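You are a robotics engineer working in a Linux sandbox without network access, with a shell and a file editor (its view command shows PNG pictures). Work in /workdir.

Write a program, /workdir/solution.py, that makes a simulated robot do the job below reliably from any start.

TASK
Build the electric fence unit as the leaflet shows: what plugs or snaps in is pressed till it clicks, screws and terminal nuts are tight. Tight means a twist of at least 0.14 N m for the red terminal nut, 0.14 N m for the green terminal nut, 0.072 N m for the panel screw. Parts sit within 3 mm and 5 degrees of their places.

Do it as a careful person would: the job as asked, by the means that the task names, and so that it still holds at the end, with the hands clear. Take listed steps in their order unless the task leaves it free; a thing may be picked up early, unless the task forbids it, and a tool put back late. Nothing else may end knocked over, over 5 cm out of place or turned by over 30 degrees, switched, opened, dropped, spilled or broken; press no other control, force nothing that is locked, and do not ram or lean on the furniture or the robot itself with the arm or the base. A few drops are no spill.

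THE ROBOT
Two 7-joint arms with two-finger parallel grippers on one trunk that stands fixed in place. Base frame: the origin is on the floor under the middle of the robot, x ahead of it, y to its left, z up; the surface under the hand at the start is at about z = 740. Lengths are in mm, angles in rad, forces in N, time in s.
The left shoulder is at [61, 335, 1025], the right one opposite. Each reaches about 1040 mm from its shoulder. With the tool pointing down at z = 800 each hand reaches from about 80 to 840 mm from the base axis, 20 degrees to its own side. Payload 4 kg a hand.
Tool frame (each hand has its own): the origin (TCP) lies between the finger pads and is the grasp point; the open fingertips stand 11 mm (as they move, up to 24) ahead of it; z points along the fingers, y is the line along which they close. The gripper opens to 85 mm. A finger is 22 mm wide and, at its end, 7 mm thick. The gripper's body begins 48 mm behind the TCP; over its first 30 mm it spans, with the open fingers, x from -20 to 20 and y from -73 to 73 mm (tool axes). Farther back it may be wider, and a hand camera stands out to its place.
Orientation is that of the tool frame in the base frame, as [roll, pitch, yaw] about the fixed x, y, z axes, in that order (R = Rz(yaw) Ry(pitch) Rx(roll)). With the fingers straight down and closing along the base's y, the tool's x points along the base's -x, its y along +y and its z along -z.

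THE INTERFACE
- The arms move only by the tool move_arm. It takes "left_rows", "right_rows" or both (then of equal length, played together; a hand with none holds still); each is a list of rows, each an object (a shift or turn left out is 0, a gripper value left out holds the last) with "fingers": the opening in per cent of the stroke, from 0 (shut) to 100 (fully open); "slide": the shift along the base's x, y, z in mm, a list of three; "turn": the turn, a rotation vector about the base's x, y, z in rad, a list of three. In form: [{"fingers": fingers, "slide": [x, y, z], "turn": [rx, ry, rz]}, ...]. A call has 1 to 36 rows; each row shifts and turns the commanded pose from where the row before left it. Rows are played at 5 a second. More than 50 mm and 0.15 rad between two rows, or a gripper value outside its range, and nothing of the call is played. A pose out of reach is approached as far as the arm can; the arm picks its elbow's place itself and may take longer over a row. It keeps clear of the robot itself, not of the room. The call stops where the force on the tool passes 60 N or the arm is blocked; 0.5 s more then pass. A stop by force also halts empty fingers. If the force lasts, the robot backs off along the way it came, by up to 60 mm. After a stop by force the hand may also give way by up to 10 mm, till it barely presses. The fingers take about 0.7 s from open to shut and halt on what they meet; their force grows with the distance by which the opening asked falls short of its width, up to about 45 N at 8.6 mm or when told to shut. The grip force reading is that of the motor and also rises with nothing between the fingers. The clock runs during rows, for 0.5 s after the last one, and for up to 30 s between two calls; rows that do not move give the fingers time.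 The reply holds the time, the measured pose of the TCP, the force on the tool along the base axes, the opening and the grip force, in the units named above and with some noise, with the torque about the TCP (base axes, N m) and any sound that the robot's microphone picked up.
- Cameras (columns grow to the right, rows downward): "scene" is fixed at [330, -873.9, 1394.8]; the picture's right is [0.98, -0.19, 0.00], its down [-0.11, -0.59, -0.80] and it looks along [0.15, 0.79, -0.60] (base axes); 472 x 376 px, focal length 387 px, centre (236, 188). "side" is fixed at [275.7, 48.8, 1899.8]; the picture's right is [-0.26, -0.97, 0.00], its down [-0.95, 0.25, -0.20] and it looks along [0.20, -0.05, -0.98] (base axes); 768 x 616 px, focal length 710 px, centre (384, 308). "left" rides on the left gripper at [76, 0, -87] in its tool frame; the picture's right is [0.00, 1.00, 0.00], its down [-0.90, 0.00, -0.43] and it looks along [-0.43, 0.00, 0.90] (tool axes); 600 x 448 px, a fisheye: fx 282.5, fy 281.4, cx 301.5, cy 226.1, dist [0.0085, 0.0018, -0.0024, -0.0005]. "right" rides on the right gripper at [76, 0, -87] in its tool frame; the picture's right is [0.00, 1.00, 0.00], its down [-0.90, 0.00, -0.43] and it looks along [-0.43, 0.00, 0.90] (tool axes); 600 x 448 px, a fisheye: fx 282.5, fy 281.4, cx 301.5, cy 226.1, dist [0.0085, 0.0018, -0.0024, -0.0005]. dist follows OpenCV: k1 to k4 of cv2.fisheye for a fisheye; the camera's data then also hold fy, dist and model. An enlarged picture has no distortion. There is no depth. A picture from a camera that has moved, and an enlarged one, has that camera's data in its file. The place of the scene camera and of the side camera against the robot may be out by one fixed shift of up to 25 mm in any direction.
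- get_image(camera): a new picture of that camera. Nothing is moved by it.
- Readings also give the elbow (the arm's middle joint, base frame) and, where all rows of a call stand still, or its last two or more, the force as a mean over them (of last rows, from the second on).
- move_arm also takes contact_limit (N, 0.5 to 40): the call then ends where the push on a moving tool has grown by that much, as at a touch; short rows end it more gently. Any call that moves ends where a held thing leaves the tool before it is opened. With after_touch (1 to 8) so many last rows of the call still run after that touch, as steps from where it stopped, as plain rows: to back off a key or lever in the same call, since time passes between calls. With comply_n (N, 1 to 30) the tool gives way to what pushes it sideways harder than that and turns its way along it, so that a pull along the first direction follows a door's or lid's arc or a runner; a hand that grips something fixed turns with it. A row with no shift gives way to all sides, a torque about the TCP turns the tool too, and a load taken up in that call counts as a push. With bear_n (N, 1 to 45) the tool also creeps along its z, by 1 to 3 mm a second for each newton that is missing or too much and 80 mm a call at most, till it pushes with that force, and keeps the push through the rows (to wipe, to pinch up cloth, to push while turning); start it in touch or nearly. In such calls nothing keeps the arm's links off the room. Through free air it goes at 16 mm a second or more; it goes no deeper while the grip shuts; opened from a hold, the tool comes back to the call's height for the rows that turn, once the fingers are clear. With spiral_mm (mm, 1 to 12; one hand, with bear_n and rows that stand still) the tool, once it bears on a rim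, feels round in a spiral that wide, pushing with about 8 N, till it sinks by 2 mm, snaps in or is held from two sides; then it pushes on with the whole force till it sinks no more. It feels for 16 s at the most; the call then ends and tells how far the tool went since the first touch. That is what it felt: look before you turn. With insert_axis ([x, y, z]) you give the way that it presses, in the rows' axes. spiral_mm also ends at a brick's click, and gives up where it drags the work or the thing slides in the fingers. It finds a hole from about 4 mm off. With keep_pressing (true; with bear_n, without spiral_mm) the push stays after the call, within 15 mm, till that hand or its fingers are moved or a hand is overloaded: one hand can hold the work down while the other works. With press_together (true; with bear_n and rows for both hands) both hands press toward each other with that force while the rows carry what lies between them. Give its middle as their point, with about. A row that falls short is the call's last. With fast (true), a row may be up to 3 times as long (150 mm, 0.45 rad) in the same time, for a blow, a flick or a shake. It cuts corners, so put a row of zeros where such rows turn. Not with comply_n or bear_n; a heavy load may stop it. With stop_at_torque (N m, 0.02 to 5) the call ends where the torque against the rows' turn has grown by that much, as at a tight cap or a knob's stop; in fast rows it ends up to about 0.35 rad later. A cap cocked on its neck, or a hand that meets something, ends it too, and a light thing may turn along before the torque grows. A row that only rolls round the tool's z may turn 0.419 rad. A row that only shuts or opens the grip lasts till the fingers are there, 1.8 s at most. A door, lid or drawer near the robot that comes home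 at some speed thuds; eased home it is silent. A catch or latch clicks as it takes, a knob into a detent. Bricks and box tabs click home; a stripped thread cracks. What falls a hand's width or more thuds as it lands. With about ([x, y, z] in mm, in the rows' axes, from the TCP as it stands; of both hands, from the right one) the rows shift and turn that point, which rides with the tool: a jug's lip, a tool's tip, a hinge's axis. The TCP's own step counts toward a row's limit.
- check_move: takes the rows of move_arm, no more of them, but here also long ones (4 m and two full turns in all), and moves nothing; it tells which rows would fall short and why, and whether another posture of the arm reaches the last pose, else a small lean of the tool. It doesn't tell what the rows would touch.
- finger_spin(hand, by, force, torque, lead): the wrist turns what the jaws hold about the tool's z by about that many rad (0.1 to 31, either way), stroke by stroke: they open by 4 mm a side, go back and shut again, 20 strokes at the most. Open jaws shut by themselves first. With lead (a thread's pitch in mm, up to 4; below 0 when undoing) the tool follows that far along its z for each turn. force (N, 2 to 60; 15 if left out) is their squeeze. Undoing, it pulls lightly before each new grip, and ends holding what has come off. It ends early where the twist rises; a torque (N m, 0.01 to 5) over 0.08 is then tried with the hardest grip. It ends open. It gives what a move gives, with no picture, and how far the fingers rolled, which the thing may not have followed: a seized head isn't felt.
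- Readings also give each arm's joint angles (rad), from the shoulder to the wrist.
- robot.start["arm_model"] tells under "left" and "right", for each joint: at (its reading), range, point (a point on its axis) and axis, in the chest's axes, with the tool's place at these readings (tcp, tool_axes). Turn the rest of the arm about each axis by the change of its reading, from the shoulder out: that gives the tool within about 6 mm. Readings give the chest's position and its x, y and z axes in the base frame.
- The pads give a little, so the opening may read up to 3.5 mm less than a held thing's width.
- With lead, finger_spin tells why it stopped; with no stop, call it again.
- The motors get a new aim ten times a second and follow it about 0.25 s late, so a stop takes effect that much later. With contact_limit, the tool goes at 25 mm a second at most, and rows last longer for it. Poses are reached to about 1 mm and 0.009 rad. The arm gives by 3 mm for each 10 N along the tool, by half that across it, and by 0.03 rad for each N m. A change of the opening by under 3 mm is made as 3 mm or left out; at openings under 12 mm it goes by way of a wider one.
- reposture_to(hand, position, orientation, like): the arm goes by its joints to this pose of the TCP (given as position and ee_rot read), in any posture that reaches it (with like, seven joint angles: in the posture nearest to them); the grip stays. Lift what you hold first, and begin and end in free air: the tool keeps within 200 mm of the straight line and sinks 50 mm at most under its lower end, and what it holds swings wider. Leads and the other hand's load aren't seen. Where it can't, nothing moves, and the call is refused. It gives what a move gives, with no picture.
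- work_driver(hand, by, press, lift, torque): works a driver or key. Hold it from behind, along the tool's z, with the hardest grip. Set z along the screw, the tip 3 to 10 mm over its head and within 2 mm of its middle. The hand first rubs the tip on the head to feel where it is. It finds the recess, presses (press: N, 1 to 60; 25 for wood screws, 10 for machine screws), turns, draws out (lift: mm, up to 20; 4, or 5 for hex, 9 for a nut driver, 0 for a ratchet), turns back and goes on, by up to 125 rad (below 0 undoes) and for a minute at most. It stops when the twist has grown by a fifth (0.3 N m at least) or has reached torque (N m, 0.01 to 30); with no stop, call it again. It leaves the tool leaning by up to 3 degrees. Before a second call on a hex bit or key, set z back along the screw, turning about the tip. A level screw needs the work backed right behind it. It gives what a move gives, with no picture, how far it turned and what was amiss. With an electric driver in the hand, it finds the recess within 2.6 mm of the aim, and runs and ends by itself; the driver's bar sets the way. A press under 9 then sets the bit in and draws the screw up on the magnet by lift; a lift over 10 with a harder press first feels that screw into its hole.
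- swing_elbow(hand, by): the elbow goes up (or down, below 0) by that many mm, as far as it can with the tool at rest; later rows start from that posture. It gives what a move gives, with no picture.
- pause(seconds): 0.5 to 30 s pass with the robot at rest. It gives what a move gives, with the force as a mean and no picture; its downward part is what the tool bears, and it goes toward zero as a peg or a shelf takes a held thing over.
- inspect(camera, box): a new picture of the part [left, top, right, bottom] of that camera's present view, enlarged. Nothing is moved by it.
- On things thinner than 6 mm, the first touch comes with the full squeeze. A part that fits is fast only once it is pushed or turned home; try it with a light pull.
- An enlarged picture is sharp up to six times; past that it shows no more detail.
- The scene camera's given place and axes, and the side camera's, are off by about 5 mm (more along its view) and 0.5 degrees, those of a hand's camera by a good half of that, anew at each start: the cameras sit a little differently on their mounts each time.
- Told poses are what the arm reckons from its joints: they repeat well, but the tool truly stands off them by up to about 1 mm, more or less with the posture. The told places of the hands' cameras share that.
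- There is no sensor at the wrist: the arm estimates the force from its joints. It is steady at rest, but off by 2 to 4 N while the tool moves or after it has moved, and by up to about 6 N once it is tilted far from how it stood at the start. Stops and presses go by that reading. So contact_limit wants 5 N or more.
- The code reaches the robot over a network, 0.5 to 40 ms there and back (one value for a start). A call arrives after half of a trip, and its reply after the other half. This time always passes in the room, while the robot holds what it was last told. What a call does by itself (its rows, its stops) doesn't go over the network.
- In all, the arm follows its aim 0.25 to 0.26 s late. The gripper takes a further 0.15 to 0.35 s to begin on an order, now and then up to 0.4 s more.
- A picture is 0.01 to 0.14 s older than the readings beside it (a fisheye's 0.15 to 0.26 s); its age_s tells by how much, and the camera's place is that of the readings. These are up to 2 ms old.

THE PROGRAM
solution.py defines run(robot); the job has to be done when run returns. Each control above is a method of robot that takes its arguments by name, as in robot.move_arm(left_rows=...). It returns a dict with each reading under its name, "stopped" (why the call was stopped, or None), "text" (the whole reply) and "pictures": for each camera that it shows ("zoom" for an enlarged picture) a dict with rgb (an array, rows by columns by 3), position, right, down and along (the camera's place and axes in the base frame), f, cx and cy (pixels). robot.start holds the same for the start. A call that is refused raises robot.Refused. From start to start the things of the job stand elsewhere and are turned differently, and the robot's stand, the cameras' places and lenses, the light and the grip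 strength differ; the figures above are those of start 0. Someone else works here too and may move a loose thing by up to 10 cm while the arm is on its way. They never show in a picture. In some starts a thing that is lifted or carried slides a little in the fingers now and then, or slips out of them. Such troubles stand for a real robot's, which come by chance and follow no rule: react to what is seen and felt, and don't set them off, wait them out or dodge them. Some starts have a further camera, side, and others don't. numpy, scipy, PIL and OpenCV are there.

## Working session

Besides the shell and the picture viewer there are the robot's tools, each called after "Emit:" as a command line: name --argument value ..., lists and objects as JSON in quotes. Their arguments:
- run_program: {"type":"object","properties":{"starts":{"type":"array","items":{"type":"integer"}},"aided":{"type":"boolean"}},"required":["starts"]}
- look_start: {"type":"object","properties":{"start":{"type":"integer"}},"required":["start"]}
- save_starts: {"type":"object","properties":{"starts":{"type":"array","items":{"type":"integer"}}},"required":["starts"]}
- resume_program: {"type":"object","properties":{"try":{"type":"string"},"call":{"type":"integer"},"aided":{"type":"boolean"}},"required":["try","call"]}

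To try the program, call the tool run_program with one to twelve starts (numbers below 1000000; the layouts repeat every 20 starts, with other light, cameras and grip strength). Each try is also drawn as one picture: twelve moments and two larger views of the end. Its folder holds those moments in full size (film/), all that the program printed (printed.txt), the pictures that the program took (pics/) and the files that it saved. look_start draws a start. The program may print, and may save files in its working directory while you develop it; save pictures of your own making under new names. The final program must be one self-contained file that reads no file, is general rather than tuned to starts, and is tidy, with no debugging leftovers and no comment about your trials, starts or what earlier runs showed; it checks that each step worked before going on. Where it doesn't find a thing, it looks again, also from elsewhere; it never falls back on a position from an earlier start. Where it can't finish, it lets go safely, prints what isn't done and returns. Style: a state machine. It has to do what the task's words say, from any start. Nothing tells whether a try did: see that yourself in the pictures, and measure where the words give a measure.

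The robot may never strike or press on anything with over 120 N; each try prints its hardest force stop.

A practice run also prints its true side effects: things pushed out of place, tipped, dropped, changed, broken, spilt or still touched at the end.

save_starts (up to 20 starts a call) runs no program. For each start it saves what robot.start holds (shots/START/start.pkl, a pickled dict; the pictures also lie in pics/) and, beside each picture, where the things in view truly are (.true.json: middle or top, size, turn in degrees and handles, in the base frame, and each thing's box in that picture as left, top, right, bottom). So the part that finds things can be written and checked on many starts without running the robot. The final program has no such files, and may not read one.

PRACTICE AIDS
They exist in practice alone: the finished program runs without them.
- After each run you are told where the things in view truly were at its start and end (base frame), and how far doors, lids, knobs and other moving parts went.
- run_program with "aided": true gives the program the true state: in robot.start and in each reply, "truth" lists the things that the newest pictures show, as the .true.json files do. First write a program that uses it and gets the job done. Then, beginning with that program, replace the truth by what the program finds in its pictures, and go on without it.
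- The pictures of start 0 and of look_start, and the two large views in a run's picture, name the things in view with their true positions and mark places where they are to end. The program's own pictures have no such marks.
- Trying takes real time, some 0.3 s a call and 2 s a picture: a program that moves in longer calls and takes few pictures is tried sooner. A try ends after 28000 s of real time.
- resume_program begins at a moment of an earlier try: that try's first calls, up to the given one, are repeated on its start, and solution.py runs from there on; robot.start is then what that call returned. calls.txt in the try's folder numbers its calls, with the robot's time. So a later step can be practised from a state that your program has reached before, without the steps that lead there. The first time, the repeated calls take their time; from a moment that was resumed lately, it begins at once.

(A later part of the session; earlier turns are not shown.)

```bash
cd /workdir; wc -l src/*; ls dev runs | head -80
```

```text
    11 src/s00_head.py
   175 src/s10_geometry.py
   139 src/s20_models.py
   120 src/s25_kit.py
   270 src/s30_view.py
   260 src/s40_arm.py
   240 src/s50_find.py
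   251 src/s60_bench.py
   260 src/s70_plan.py
   592 src/s80_job.py
  2318 total
dev:
build.py
dbg.py
drops.py
dv.py
ed.py
fh2.py
fh3.py
fit_housing.py
found20.pk
found21.pk
found22.pk
found23.pk
found24.pk
found25.pk
found26.pk
found27.pk
found28.pk
found29.pk
found30.pk
found33.pk
found34.pk
found35.pk
found36.pk
found39.pk
found46.pk
found47.pk
found48.pk
found49.pk
found51.pk
found52.pk
found57.pk
found61.pk
found62.pk
found66.pk
found68.pk
found72.pk
found74.pk
found77.pk
found81.pk
found82.pk
fp.py
fp2.py
fparts.py
gripview.py
kinds.py
ldrop.py
lg
lib0.py
lst.py
mont.py
mounts.pk
odd.py
ortho.py
pfit.py
pfit2.py
sumlog.py
survey_only.py
sv.py
t1.py
t2.py
t3.py
t4.py
t5.py
tcol.py
tfind.py
tpar.py
tplan.py
tri.py
tstock.py
v1.py
x1.py
x10.py
x11.py
x12.py
x13.py
x14.py
x15.py
x16.py
x17.py
```

```bash
cd /workdir; cat src/s80_job.py
```

```text
# ----------------------------------------------------------------------------
# The job: a state machine. Each state is a method that returns the next one.
# ----------------------------------------------------------------------------

LOOKOUTS = ((600, 0), (600, 170), (600, -170), (480, 80), (720, 80))
CALIBRATION_VIEWS = ((290, 0.0, 0.0), (290, 1.3, 0.0), (270, -1.3, -0.1), (250, -2.7, -0.3))
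SURVEY_GRID = ((-140, 60), (30, 60), (190, 60), (190, 240), (30, 240), (-140, 240), (-140, 430), (30, 430), (190, 430))
SURVEY_SHIFTS = ((0, 0), (-50, 80), (20, -50), (-90, 20))
SEARCH_GRID = ((-55, -55), (55, -55), (55, 55), (-55, 55))
MOST_SETBACKS = 12
MOST_TAKES = 12
MOST_ALIGNMENTS = 4
SNAP_FORCE = 28


class Progress:
    """How the present step has gone so far."""

    def __init__(self):
        self.setbacks = self.surveys = self.misses = self.takes = self.asides = self.alignments = self.spins = self.stalls = 0
        self.failed_grasps = []
        self.in_seat = self.fast = False
        self.turned = 0.0


class Job:
    def __init__(self, robot):
        self.robot = robot
        self.right, self.left = self.hands = Hand(robot, "right"), Hand(robot, "left")
        self.hand = self.left
        self.bench = Bench()
        self.relief = self.bench.relief()
        self.todo = list(STEPS)
        self.progress = Progress()
        self.part = self.plan = None
        self.held = None        # the part's pose in the tool's frame
        self.offset = None      # the pose in which it is to be let go, in its seat's frame
        self.home = None        # the tool's pose that brings it there
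        self.state = self.locate

    def run(self):
        while self.state is not None:
            try:
                #D note('==', self.state.__name__, self.todo[0].kind.name if self.todo else '', job=self)
                self.state = self.state()
            except (Setback, self.robot.Refused) as setback:
                print(f"{self.state.__name__}: {setback}")
                #D note('SETBACK', setback)
                self.progress.setbacks += 1
                self.state = self.recover if self.progress.setbacks < MOST_SETBACKS else self.stop

    # What the states share

    def park(self):
        place = (330, 600 * self.hand.side, TABLE + 300)
        self.hand.fly(tool_pose(place, self.hand.bearing(place) + math.pi), self.relief, STROKE)

    def use(self, hand):
        """Makes this the working hand, with the other one out of its way."""
        if hand is not self.hand:
            self.park()
            self.hand = hand
        return hand

    def hands_in_turn(self):
        return sorted(self.hands, key=lambda hand: hand is not self.hand)

    def use_nearest(self, point):
        """Uses the hand that has a point better within its reach; the working one where they are about equal."""
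        return self.use(min(self.hands, key=lambda hand: np.linalg.norm(point - hand.shoulder) - 60 * (hand is self.hand)))

    def view_housing(self, distance, twist=0.0, lean=0.0):
        hand, housing = self.hand, self.bench.housing
        hand.fly(hand.viewpoint(carry(housing, RIM * UP), distance, twist, (0, lean, 0)), self.relief, STROKE)
        return hand.look(carry(housing, rectangle(200, 270, RIM)))

    def slant_views(self, target, slants, border):
        """Pictures of the part from one side after another, at the first of these slants at which a point on it shows."""
        part, relief, taken = self.part, self.bench.relief(self.part), []
        for hand, T in (option for slant in slants for option in slant_viewpoints(self.hands_in_turn(), relief, target, slant)):
            if all(np.linalg.norm(turn_between(T, other)) > 0.9 for other in taken):
                if self.use(hand).can_follow(hand.path(hand.pose, T, hand.yaw, hand.winding(T))):
                    hand.fly(T, self.relief, STROKE)
                    taken.append(T)
                    yield hand.look_at(part.kind.model, part.pose, border, self.bench.around(part))

    def make_out(self, view):
        """Finds how the part lies, from a view from above and two from the sides. Gives its pose and a score."""
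        part, kind = self.part, self.part.kind
        part.askew = kind is PANEL or self.bench.is_over_unit(part.middle)
        if not part.askew:
            part.pose = max([(0.3, kind, part.pose), *sightings([view], [kind], True)], key=lambda one: one[0])[2]
        views = [view, *itertools.islice(self.slant_views(part.middle, (0.75, 1.05, 1.3), 15 + 10 * part.askew), 2)]
        T, score = (part.pose, 0.0) if part.askew else settle(views, kind, part.pose)
        if part.askew or (score < 0.45 and not self.progress.asides):
            found, share = disentangle(views, kind, part.pose)
            if part.askew or share > 0.5:
                T, score, part.askew = found, math.sqrt(share), True
        #D note('  made out', 'askew' if part.askew else '', round(score, 2)); keep(self, 'slant', views, [(kind.model, T)])
        return T, score

    def find_parent(self, step, load=()):
        """Measures anew where a step's parent is, as the unit has some play in its fixture.
        Gives its pose, and a close view of the seat."""
        bench, parent = self.bench, step.parent
        T = bench.pose_of(parent)
        blockers = [*load, *((model, at) for model, at in bench.unit() if model is not parent.model)]
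        views = [self.hand.look(None, blockers), self.hand.look_at(step.kind.model, T @ step.seat, 25, blockers)]
        useful, model = (views[:1], EMPTY_HOUSING) if parent is HOUSING else (views, parent.model)
        T = search_pose(useful, model, T, (4, 4, 0, 0.02))
        T, share = fit_pose(useful, model, T, (2, 2, 0.5, 0.002, 0.002, 0.01))
        #D note('  parent', (T - bench.pose_of(parent))[:3, 3], round(yaw_of(T) / DEG, 2), round(share, 2)); keep(self, 'parent', views, [(parent.model, T)])
        if share < 0.25:
            raise Setback(f"the {parent.name} is not seen where it should be")
        bench.housing = flat_pose(*(T @ inverse(bench.seat_of(parent)))[:2, 3], TABLE, yaw_of(T))
        return T, views[1].behind([(parent.model, T)])

    def seat_pose(self, step, parent=None):
        if step.parent is None:
            return step.seat
        return (self.bench.pose_of(step.parent) if parent is None else parent) @ step.seat

    def load(self):
        """Points of the held part, in the tool's frame."""
        return carry(self.held, self.part.kind.model.edge_points(6.0))

    def proud(self):
        """How far the tool still is over where it is to end."""
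        return self.hand.position[2] - self.home[2, 3]

    def see_held(self, blockers=()):
        """Measures how the part sits in the fingers. Gives its pose, and the share of its edges that shows there."""
        hand, kind = self.hand, self.part.kind
        hand.go([], rest=1)
        view = hand.look() if kind is PANEL else hand.look_at(kind.model, hand.pose @ self.held, 10, blockers)
        T, share = fit_in_hand(view, kind, view.tool @ self.held)
        #D keep(self, 'held', [view], [(kind.model, T)])
        if share >= 0.3 and not self.plan.grasp.rough:
            self.held = inverse(view.tool) @ T
        return T, share

    def beside_seat(self):
        """Whether the held part is seen to have gone down beside its seat."""
        seat, middle = self.seat_pose(self.plan.step), self.part.kind.model.middle
        T, share = self.see_held(self.bench.unit())
        #D note('  beside', carry(T, middle) - carry(seat, middle), round(lean_of(T) / DEG, 1), round(share, 2))
        return share > 0.45 and (np.linalg.norm((carry(T, middle) - carry(seat, middle))[:2]) > 3 or lean_of(T) > 8 * DEG)

    def let_go(self, T):
        """Opens the fingers, and notes the part as lying at T."""
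        self.hand.grip(max(self.hand.opening, self.plan.grasp.width) + OPEN_TO_LEAVE)
        self.held = None
        self.part.pose, self.part.sure, self.part.askew = T, False, False
        self.bench.loose.append(self.part)
        self.relief = self.bench.relief()

    def touch_top(self):
        """Lowers the shut fingertips onto the part in its seat."""
        step = self.todo[0]
        top = carry(self.seat_pose(step), step.kind.model.high[2] * UP)
        options = pushing_poses(self.hands_in_turn(), self.bench.relief(self.part), top)
        if not options:
            raise Setback(f"there is no room for the fingertips on the {step.kind.name}")
        hand, self.home = options[0]
        self.use(hand).fly(shifted(self.home, 25 * UP), self.relief, 0)
        hand.trim(self.home)
        hand.descend(shifted(self.home, -3 * UP), 20, 7)
        #D note('  top felt', round(self.proud(), 1))

    # Getting to know the table

    def locate(self):
        """Finds the housing."""
        hand, views = self.use(self.right), []
        for place in LOOKOUTS:
            hand.fly(hand.viewpoint(np.array([*place, TABLE]), 450, 0, (0, -0.2, 0)), self.relief, STROKE)
            views.append(hand.look())
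            if len(views) > 1:
                T, share = find_white_box(views, EMPTY_HOUSING, (170, 240), RIM)
                #D note('housing', None if T is None else (T[:3, 3], yaw_of(T) / DEG), share); keep(self, 'locate', views, [] if T is None else [(EMPTY_HOUSING, T)])
                if share > (0.4 if place == LOOKOUTS[-1] else 0.6):
                    self.bench.housing = flat_pose(*T[:2, 3], TABLE, yaw_of(T))
                    self.relief = self.bench.relief()
                    return self.calibrate
        print("The housing is not to be seen.")
        return self.stop

    def calibrate(self):
        """Measures, on the housing, how each camera sits on its hand."""
        change = self.progress.setbacks % 4
        for hand in self.hands:
            self.use(hand)
            views = [self.view_housing(distance + 8 * change, (twist + 0.2 * change) * hand.side, lean)
                     for distance, twist, lean in CALIBRATION_VIEWS]
            housing, mount, error = calibrate(views, self.bench.housing)
            #D note('calibrated', housing[:3, 3], yaw_of(housing) / DEG, mount[:3, 3], round(error, 2)); keep(self, 'calib', views, [(HOUSING.model, housing)])
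            if error > 2:
                raise Setback(f"the {hand.name} camera's views of the housing differ by {error:.1f} mm")
            self.bench.housing, hand.mount = housing, mount
        return self.survey

    def survey(self):
        """Looks over the table on both sides of the housing, and notes all that stands there."""
        shift = SURVEY_SHIFTS[self.progress.surveys % len(SURVEY_SHIFTS)]
        self.progress.surveys += 1
        views, wide_views = [], []
        for hand in self.hands_in_turn():
            self.use(hand)
            for x, y in np.add(SURVEY_GRID, shift):
                target = self.bench.housing[:3, 3] + (x, y * hand.side, 0)
                hand.fly(hand.viewpoint(target, 370), self.relief, STROKE)
                views.append(hand.look(box=CLEAR_VIEW))
                wide_views.append(hand.look())
        #D keep(self, 'survey', views + wide_views, None)
        self.bench.take_stock(views, wide_views, [step.kind for step in self.todo])
        self.relief = self.bench.relief()
        return self.choose

    def search(self):
        """Looks for a lost part round the place where it was last seen."""
        place = np.array([*self.part.middle[:2], TABLE])
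        hand, views, count = self.use_nearest(place), [], len(self.bench.loose)
        for x, y in SEARCH_GRID:
            hand.fly(hand.viewpoint(place + (x, y, 0), 320), self.relief, STROKE)
            views.append(hand.look(box=CLEAR_VIEW))
        #D keep(self, 'search', views, None)
        self.bench.find_parts(views, [step.kind for step in self.todo if step.kind is self.part.kind], True)
        self.relief = self.bench.relief()
        return self.choose if len(self.bench.loose) > count and self.progress.misses < 2 else self.survey

    # Taking a part

    def choose(self):
        """Picks the part for the next step."""
        if not self.todo:
            return self.stop
        step = self.todo[0]
        parts = [part for part in self.bench.loose if part.kind is step.kind]
        if parts:
            self.part = min(parts, key=lambda part: np.linalg.norm(part.middle - self.seat_pose(step)[:3, 3]))
            return self.sight
        if self.progress.surveys < len(SURVEY_SHIFTS):
            return self.survey
        print(f"No {step.kind.name} is to be seen.")
        return self.stop

    def sight(self):
        """Looks at the part from above, to be sure of its place; and from the sides, where it may have fallen over."""
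        part, kind, place = self.part, self.part.kind, self.part.middle
        hand = self.use_nearest(place)
        hand.fly(hand.viewpoint(place, 200 + 0.7 * kind.size.max()), self.relief, STROKE)
        view = hand.look_at(kind.model, part.pose, 20 if part.sure else 30, self.bench.around(part))
        T, score = examine([view], kind, part.pose)
        if not part.sure or (kind.headings and 0.2 < score < 0.55):
            T, score = self.make_out(view)
        #D note('  sight', (T - part.pose)[:3, 3], round(wrap(yaw_of(T) - yaw_of(part.pose)) / DEG, 1), 'lean', round(lean_of(T) / DEG), round(score, 2)); keep(self, 'sight', [view], [(kind.model, T)])
        if score < 0.3 + self.bench.doubt(kind, T):
            self.bench.false_leads.append((kind, place))
            self.progress.misses += 1
            raise Setback(f"the {kind.name} is not where it was thought to be")
        part.pose, part.sure, self.progress.misses = T, True, 0
        self.bench.note_slots()
        self.relief = self.bench.relief()
        return self.orient if kind is RELAY and not (part.fallen or part.askew) else self.prepare

    def orient(self):
        """Looks under the relay from the side. From above it is the same at each quarter turn, but its blade is not."""
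        part, evidence = self.part, 0.0
        for view in itertools.islice(self.slant_views(carry(part.pose, 4.4 * UP), (0.38,), 8), 3):
            found, _ = fit_pose([view], RELAY.model, part.pose, (1, 1, 1, 0, 0, 0.02), 2.0)
            evidence += blade_evidence(view, found)
            #D note('  blade', round(evidence, 1)); keep(self, 'blade', [view], [(RELAY.model, found)])
            if abs(evidence) > 6:
                break
        if evidence < 0 or evidence == 0 and self.progress.takes % 2:
            part.pose = part.pose @ flat_pose(0, 0, 0, math.pi / 2)
        return self.prepare

    def prepare(self):
        """Chooses the hand and the grasp."""
        part, progress = self.part, self.progress
        if progress.takes >= MOST_TAKES:
            print(f"The {part.kind.name} does not go to its seat.")
            return self.stop

        def dislike(hand, grasp):
            return 0.5 * (hand is not self.hand) + 2 * sum(grasp.is_like(other) for other in progress.failed_grasps)
< truncated lines 288-299 >
...ers over the part, looks once more, and lowers them round it."""
        hand, part, plan, kind = self.hand, self.part, self.plan, self.part.kind
        if kind is PANEL:
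            view = self.view_housing(290, hand.twist(plan.goal @ plan.grasp.tool))
            T, share = fit_pose([view.behind([(PANEL.model, part.pose)])], HOUSING.model, self.bench.housing, (2, 2, 0.5, 0.002, 0.002, 0.01), 2.0)
            self.bench.housing = T if share > 0.4 else self.bench.housing
        tool = plan.start @ plan.grasp.tool
        top = carry(part.pose, kind.model.corners)[:, 2].max()
        hover = shifted(tool, (top + 30 + tip_length(plan.grasp.width) - tool[2, 3]) * UP)
        hand.fly(hover, self.relief, opening_for(tool, plan.grasp.width, OPEN_TO_TAKE))
        view = hand.look_at(kind.model, part.pose, 15, self.bench.around(part))
        shown = view.open_to(carry(part.pose, kind.model.corners)).mean()
        if shown > 0.5 and not part.askew:
            T, score = examine([view], kind, plan.start, 3.0)
            #D note('  hover', (T - plan.start)[:3, 3], round(wrap(yaw_of(T) - yaw_of(plan.start)) / DEG, 1), round(score, 2)); keep(self, 'hover', [view], [(kind.model, T)])
            if score < 0.28:
                raise Setback(f"the {kind.name} is no longer where it was")
            plan.start = slid_to(plan.start, T, kind.model.middle)
            tool = plan.start @ plan.grasp.tool
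        #D else: note('  hidden', round(shown, 2)); keep(self, 'hidden', [view], [(kind.model, plan.start)])
        hand.trim(tool)
        if not hand.descend(tool, 6) and hand.position[2] > tool[2, 3] + 2:
            self.progress.failed_grasps.append(plan.grasp)
            raise Setback(f"the fingers met something beside the {kind.name}")
        return self.take

    def take(self):
        """Shuts the fingers on the part and lifts it."""
        hand, plan, progress = self.hand, self.plan, self.progress
        if not plan.grasp.fits(hand.grip(0)):
            progress.failed_grasps.append(plan.grasp)
            raise Setback(f"the fingers shut to {hand.opening:.1f} mm on the {self.part.kind.name}")
        self.held = inverse(hand.pose) @ plan.start
        if self.part.askew and not hand.play(hand.column(hand.pose, hand.position[2], hand.position[2] + 12, 3), contact_limit=20):
            progress.failed_grasps.append(plan.grasp)
            self.held = None
            raise Setback(f"the {self.part.kind.name} has not come up with the fingers")
        self.bench.loose.remove(self.part)
        self.relief = self.bench.relief()
        progress.takes += 1
        progress.asides += plan.grasp.rough
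        progress.alignments = 0
        hand.rise(20, 8)
        return self.carry

    # Fitting it

    def carry(self):
        """Brings the part over its seat."""
        hand, step = self.hand, self.plan.step
        hover = shifted(self.seat_pose(step) @ self.offset @ inverse(self.held), (step.hover - self.offset[2, 3]) * UP)
        hand.fly(hover, self.relief, load=self.load())
        if not hand.descend(hover):
            raise Setback(f"the hand was stopped over the {step.kind.name}'s seat: {hand.reply['stopped']}")
        return self.align

    def align(self):
        """Measures how the part sits in the fingers and where its seat is, and lines the two up."""
        hand, step, kind = self.hand, self.plan.step, self.part.kind
        self.progress.alignments += 1
        T, share = self.see_held()
        if not self.plan.grasp.fits(hand.opening) or (share < 0.3 and step.entry):
            raise Setback(f"the {kind.name} is not seen in the fingers")
        parent = None if step.parent is None or kind is PANEL else self.find_parent(step, [(kind.model, T)])[0]
        self.home = self.seat_pose(step, parent) @ self.offset @ inverse(self.held)
        hand.trim(self.home)
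        return self.insert

    def insert(self):
        """Lowers the part till it touches, and presses it home. Where that has failed before, it feels for the seat."""
        hand, step, progress = self.hand, self.plan.step, self.progress
        early = self.offset[2, 3]
        drops_in, brink = early > step.let_go[0] + 1, step.entry - early
        hand.clicks = 0
        untouched = hand.descend(shifted(self.home, (0 if drops_in else -3) * UP), brink + 7, 7)
        #D note('  touch', round(self.proud(), 1), untouched)
        if not self.plan.grasp.fits(hand.opening):
            raise Setback(f"the {step.kind.name} has left the fingers")
        if not step.entry or (drops_in and untouched):
            return self.release
        if self.proud() > brink + 3:
            return self.withdraw

        def on_brink():
            return not hand.clicks and self.proud() > max(brink - 3, 3)

        force = 18 if step.snaps else 6 if step.thread else 12
        hand.press(force)
        #D note('  pressed', 0, round(self.proud(), 1), hand.clicks, hand.position - self.home[:3, 3])
        for spiral in (2.5, 5.0)[:progress.alignments - 1]:
            if on_brink():
                hand.press(max(force, 10), spiral_mm=spiral)
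                hand.press(force)
                #D note('  pressed', spiral, round(self.proud(), 1), hand.clicks, hand.position - self.home[:3, 3])
        for force in (SNAP_FORCE, SNAP_FORCE + 8) if step.snaps else ():
            if not hand.clicks and not on_brink():
                hand.press(force)
                #D note('  pressed', force, round(self.proud(), 1), hand.clicks, hand.position - self.home[:3, 3])
        progress.fast = step.snaps and hand.clicks > 0
        if not progress.fast and (self.proud() > 3 or (step.snaps or progress.alignments > 1) and self.beside_seat()):
            return self.withdraw
        if drops_in and self.proud() < -1:
            hand.rise(-self.proud())
        return self.release

    def withdraw(self):
        """Lifts a part that has not gone in, to line it up anew."""
        step, progress = self.plan.step, self.progress
        self.hand.rise(max(step.hover - self.offset[2, 3] - self.proud(), 5), 8)
        if progress.alignments < MOST_ALIGNMENTS:
            return self.align
        progress.failed_grasps.append(self.plan.grasp)
        raise Setback(f"the {step.kind.name} does not go into its seat")

    def release(self):
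        """Lets go and draws the fingers straight up."""
        step = self.plan.step
        self.let_go(self.seat_pose(step))
        self.progress.in_seat = step.parent is not None
        self.hand.rise(step.hover + 5, 12)
        return self.secure if self.progress.in_seat else self.sight

    def secure(self):
        """Chooses what the part in its seat still needs."""
        step = self.todo[0]
        if self.progress.fast or not (step.snaps or step.thread):
            return self.verify
        return self.push if step.snaps else self.tighten

    def push(self):
        """Presses a part that has not clicked with the shut fingertips; takes it anew if it does not go home."""
        self.touch_top()
        hand, progress = self.hand, self.progress
        hand.clicks = 0
        if self.proud() < self.todo[0].entry + 2:
            hand.press(SNAP_FORCE + 6)
        proud = self.proud()
        #D note('  pushed', round(proud, 1), hand.clicks)
        progress.fast = progress.in_seat = hand.clicks > 0 or abs(proud) < 1.5
        hand.rise(30, 10)
        if progress.fast:
            return self.verify
        self.part.pose = shifted(self.part.pose, proud * UP)
        return self.prepare

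    def tighten(self):
        """Brings the hand that can stand straightest over a screw or a nut there."""
        step = self.todo[0]
        grip = step.kind.grips[0]

        def tool_over(hand, parent=None):
            point = carry(self.seat_pose(step, parent), grip.point)
            T = tool_pose(point + (tip_length(grip.width) - grip.depths[0]) * UP, hand.bearing(point) + math.pi)
            return hand.within_reach(T, point, (REACH[0], REACH[1] - 3))

        hand = self.use(min(self.hands_in_turn(), key=lambda hand: round(np.linalg.norm(yaw_and_lean(tool_over(hand))[1]) / 0.02)))
        hand.fly(shifted(tool_over(hand), 45 * UP), self.relief, grip.width + OPEN_TO_TAKE)
        self.home = tool_over(hand, self.find_parent(step)[0])
        return self.straddle

    def straddle(self):
        """Shuts the fingers on the screw or the nut. A screw's head is so low that they must all but touch the panel."""
        hand, step, progress = self.hand, self.todo[0], self.progress
        hand.trim(self.home)
        if step.kind is SCREW:
            if hand.descend(shifted(self.home, -3 * UP), 10, 6) or self.proud() > 4.5:
                raise Setback("the fingers do not reach the panel beside the screw")
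            #D note('  panel felt', round(self.proud(), 1))
            hand.rise(1 if progress.turned else 4)
        elif not hand.descend(shifted(self.home, step.thread.left_after(progress.turned) * UP), 6):
            raise Setback(f"the fingers met something beside the {step.kind.name}")
        if not -3.5 < hand.grip(0) - step.kind.grips[0].width < 2.5:
            progress.in_seat = hand.opening > 2
            raise Setback(f"the fingers shut to {hand.opening:.1f} mm on the {step.kind.name}")
        if not progress.turned:
            hand.press(6)
        return self.turn

    def turn(self):
        """Runs it down its thread for a while. It is tight once it holds the twist without turning on. Where the
        fingers slip on it short of the full twist, four fifths of that will do."""
        hand, step, progress = self.hand, self.todo[0], self.progress
        thread = step.thread
        torque = thread.torque * (1 if progress.stalls < 2 and progress.turned < 1.15 * thread.angle else 0.82)
        lead = 0.05 if step.kind is SCREW and progress.turned else np.clip(thread.left_after(progress.turned) / 3, 0.05, thread.pitch)
        reply = hand.spin(by=19, force=20, torque=torque, lead=float(lead))
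        stalled = "twist" in str(reply["stopped"])
        progress.turned += max(reply["fingers rolled"], 0.01)
        progress.stalls += stalled
        progress.spins += 1
        #D note('  spin', round(torque, 3), reply['fingers rolled'], round(progress.turned, 1), 'over home', round(self.proud(), 1), reply['stopped'])
        above = shifted(self.home, 18 * UP)
        hand.grip(step.kind.grips[0].width + OPEN_TO_TAKE)
        hand.go(hand.path(hand.pose, above, hand.yaw, hand.winding(above)))
        hand.raise_elbow()
        if stalled and reply["fingers rolled"] < 0.15:
            return self.gauge
        if progress.spins % 8:
            return self.straddle
        progress.turned *= progress.stalls > 0
        raise Setback(f"the {step.kind.name} is not yet tight")

    def gauge(self):
        """Feels whether a screw or a nut that has come tight early is all the way down."""
        step = self.todo[0]
        if self.progress.turned < 0.7 * step.thread.angle:
            self.touch_top()
            if self.proud() > 2:
                raise Setback(f"the {step.kind.name} is stuck short of its seat")
        self.hand.rise(25)
        self.progress.fast = True
        return self.verify

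    def verify(self):
        """Looks whether the part sits in its seat; from other sides too, where that is not plain."""
        hand, step, part, progress = self.hand, self.todo[0], self.part, self.progress
        model, spin = part.kind.model, 0.05 if part.kind.symmetry else 0
        for twist in (np.clip(hand.twist(hand.pose), -2.6, 2.6), 0.7, -0.7):
            if part.kind is PANEL:
                parent, view = None, self.view_housing(300, twist)
            else:
                hand.fly(hand.viewpoint(part.middle, 170 + part.kind.size.max(), twist, aside=0.42), self.relief, STROKE)
                parent, view = self.find_parent(step)
            seat = self.seat_pose(step, parent)
            T = search_pose([view], model, seat, (5, 5, 0, spin))
            T, share = fit_pose([view], model, T, (2, 2, 3 if part.kind.size.max() > 40 else 0.01, 0.01, 0.01, spin))
            #D note('  verify', part.kind.name, (T - seat)[:3, 3], turn_between(seat, T) / DEG, round(share, 2)); keep(self, 'verify', [view], [(model, T)])
            if share > 0.35 if progress.fast else share > 0.55 and np.linalg.norm((T - seat)[:3, 3]) < 3.2:
                self.bench.loose.remove(part)
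                self.bench.fitted.append((part.kind, self.bench.seat_of(step.parent) @ step.seat))
                self.todo.pop(0)
                self.progress = Progress()
                return self.choose
        progress.in_seat = progress.fast = False
        if share < 0.45:
            raise Setback(f"the {part.kind.name} is not seen in its seat")
        part.pose = T
        return self.prepare

    # When things go wrong

    def recover(self):
        """Gets the hand free and clear, and goes back to what is known."""
        hand, part = self.hand, self.part
        if any(hand.mount is NOMINAL_MOUNT for hand in self.hands):
            return self.locate
        hand.play([], rest=4)
        if self.held is not None and hand.opening > 2:
            return self.put_back
        if self.held is not None:
            self.let_go(hand.pose @ self.held)
        elif self.plan is not None and hand.opening < self.plan.grasp.width + 3:
            hand.grip(self.plan.grasp.width + OPEN_TO_LEAVE)
        if hand.position[2] < TABLE + 200:
            hand.back_off(50)
        if self.progress.in_seat:
            return self.secure
        if part not in self.bench.loose:
            return self.survey
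        if part.kind is PANEL and not part.sure and not self.progress.misses:
            part.pose = shifted(part.pose, (TABLE + 40 - part.pose[2, 3]) * UP)
            return self.sight
        self.bench.loose.remove(part)
        return self.search

    def put_back(self):
        """Sets the held part down where it came from."""
        hand, plan = self.hand, self.plan
        goal = plan.start @ plan.grasp.tool
        hand.fly(shifted(goal, 25 * UP), self.relief, load=self.load())
        hand.trim(goal)
        hand.descend(shifted(goal, -2 * UP), 15, 7)
        self.let_go(plan.start)
        hand.rise(30, 12)
        return self.sight

    def stop(self):
        """Sets down what is still held, takes the hands clear, and says what is not done."""
        hand = self.hand
        try:
            if self.held is not None:
                hand.descend(shifted(hand.pose, (TABLE + 15 - hand.position[2]) * UP))
                self.let_go(hand.pose @ self.held)
            self.park()
        except (Setback, self.robot.Refused) as setback:
            print(f"stop: {setback}")
        if self.todo:
            print("Not fitted: " + ", ".join(step.kind.name for step in self.todo) + ".")
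        else:
            print("The fence unit is built.")


def run(robot):
    Job(robot).run()
```

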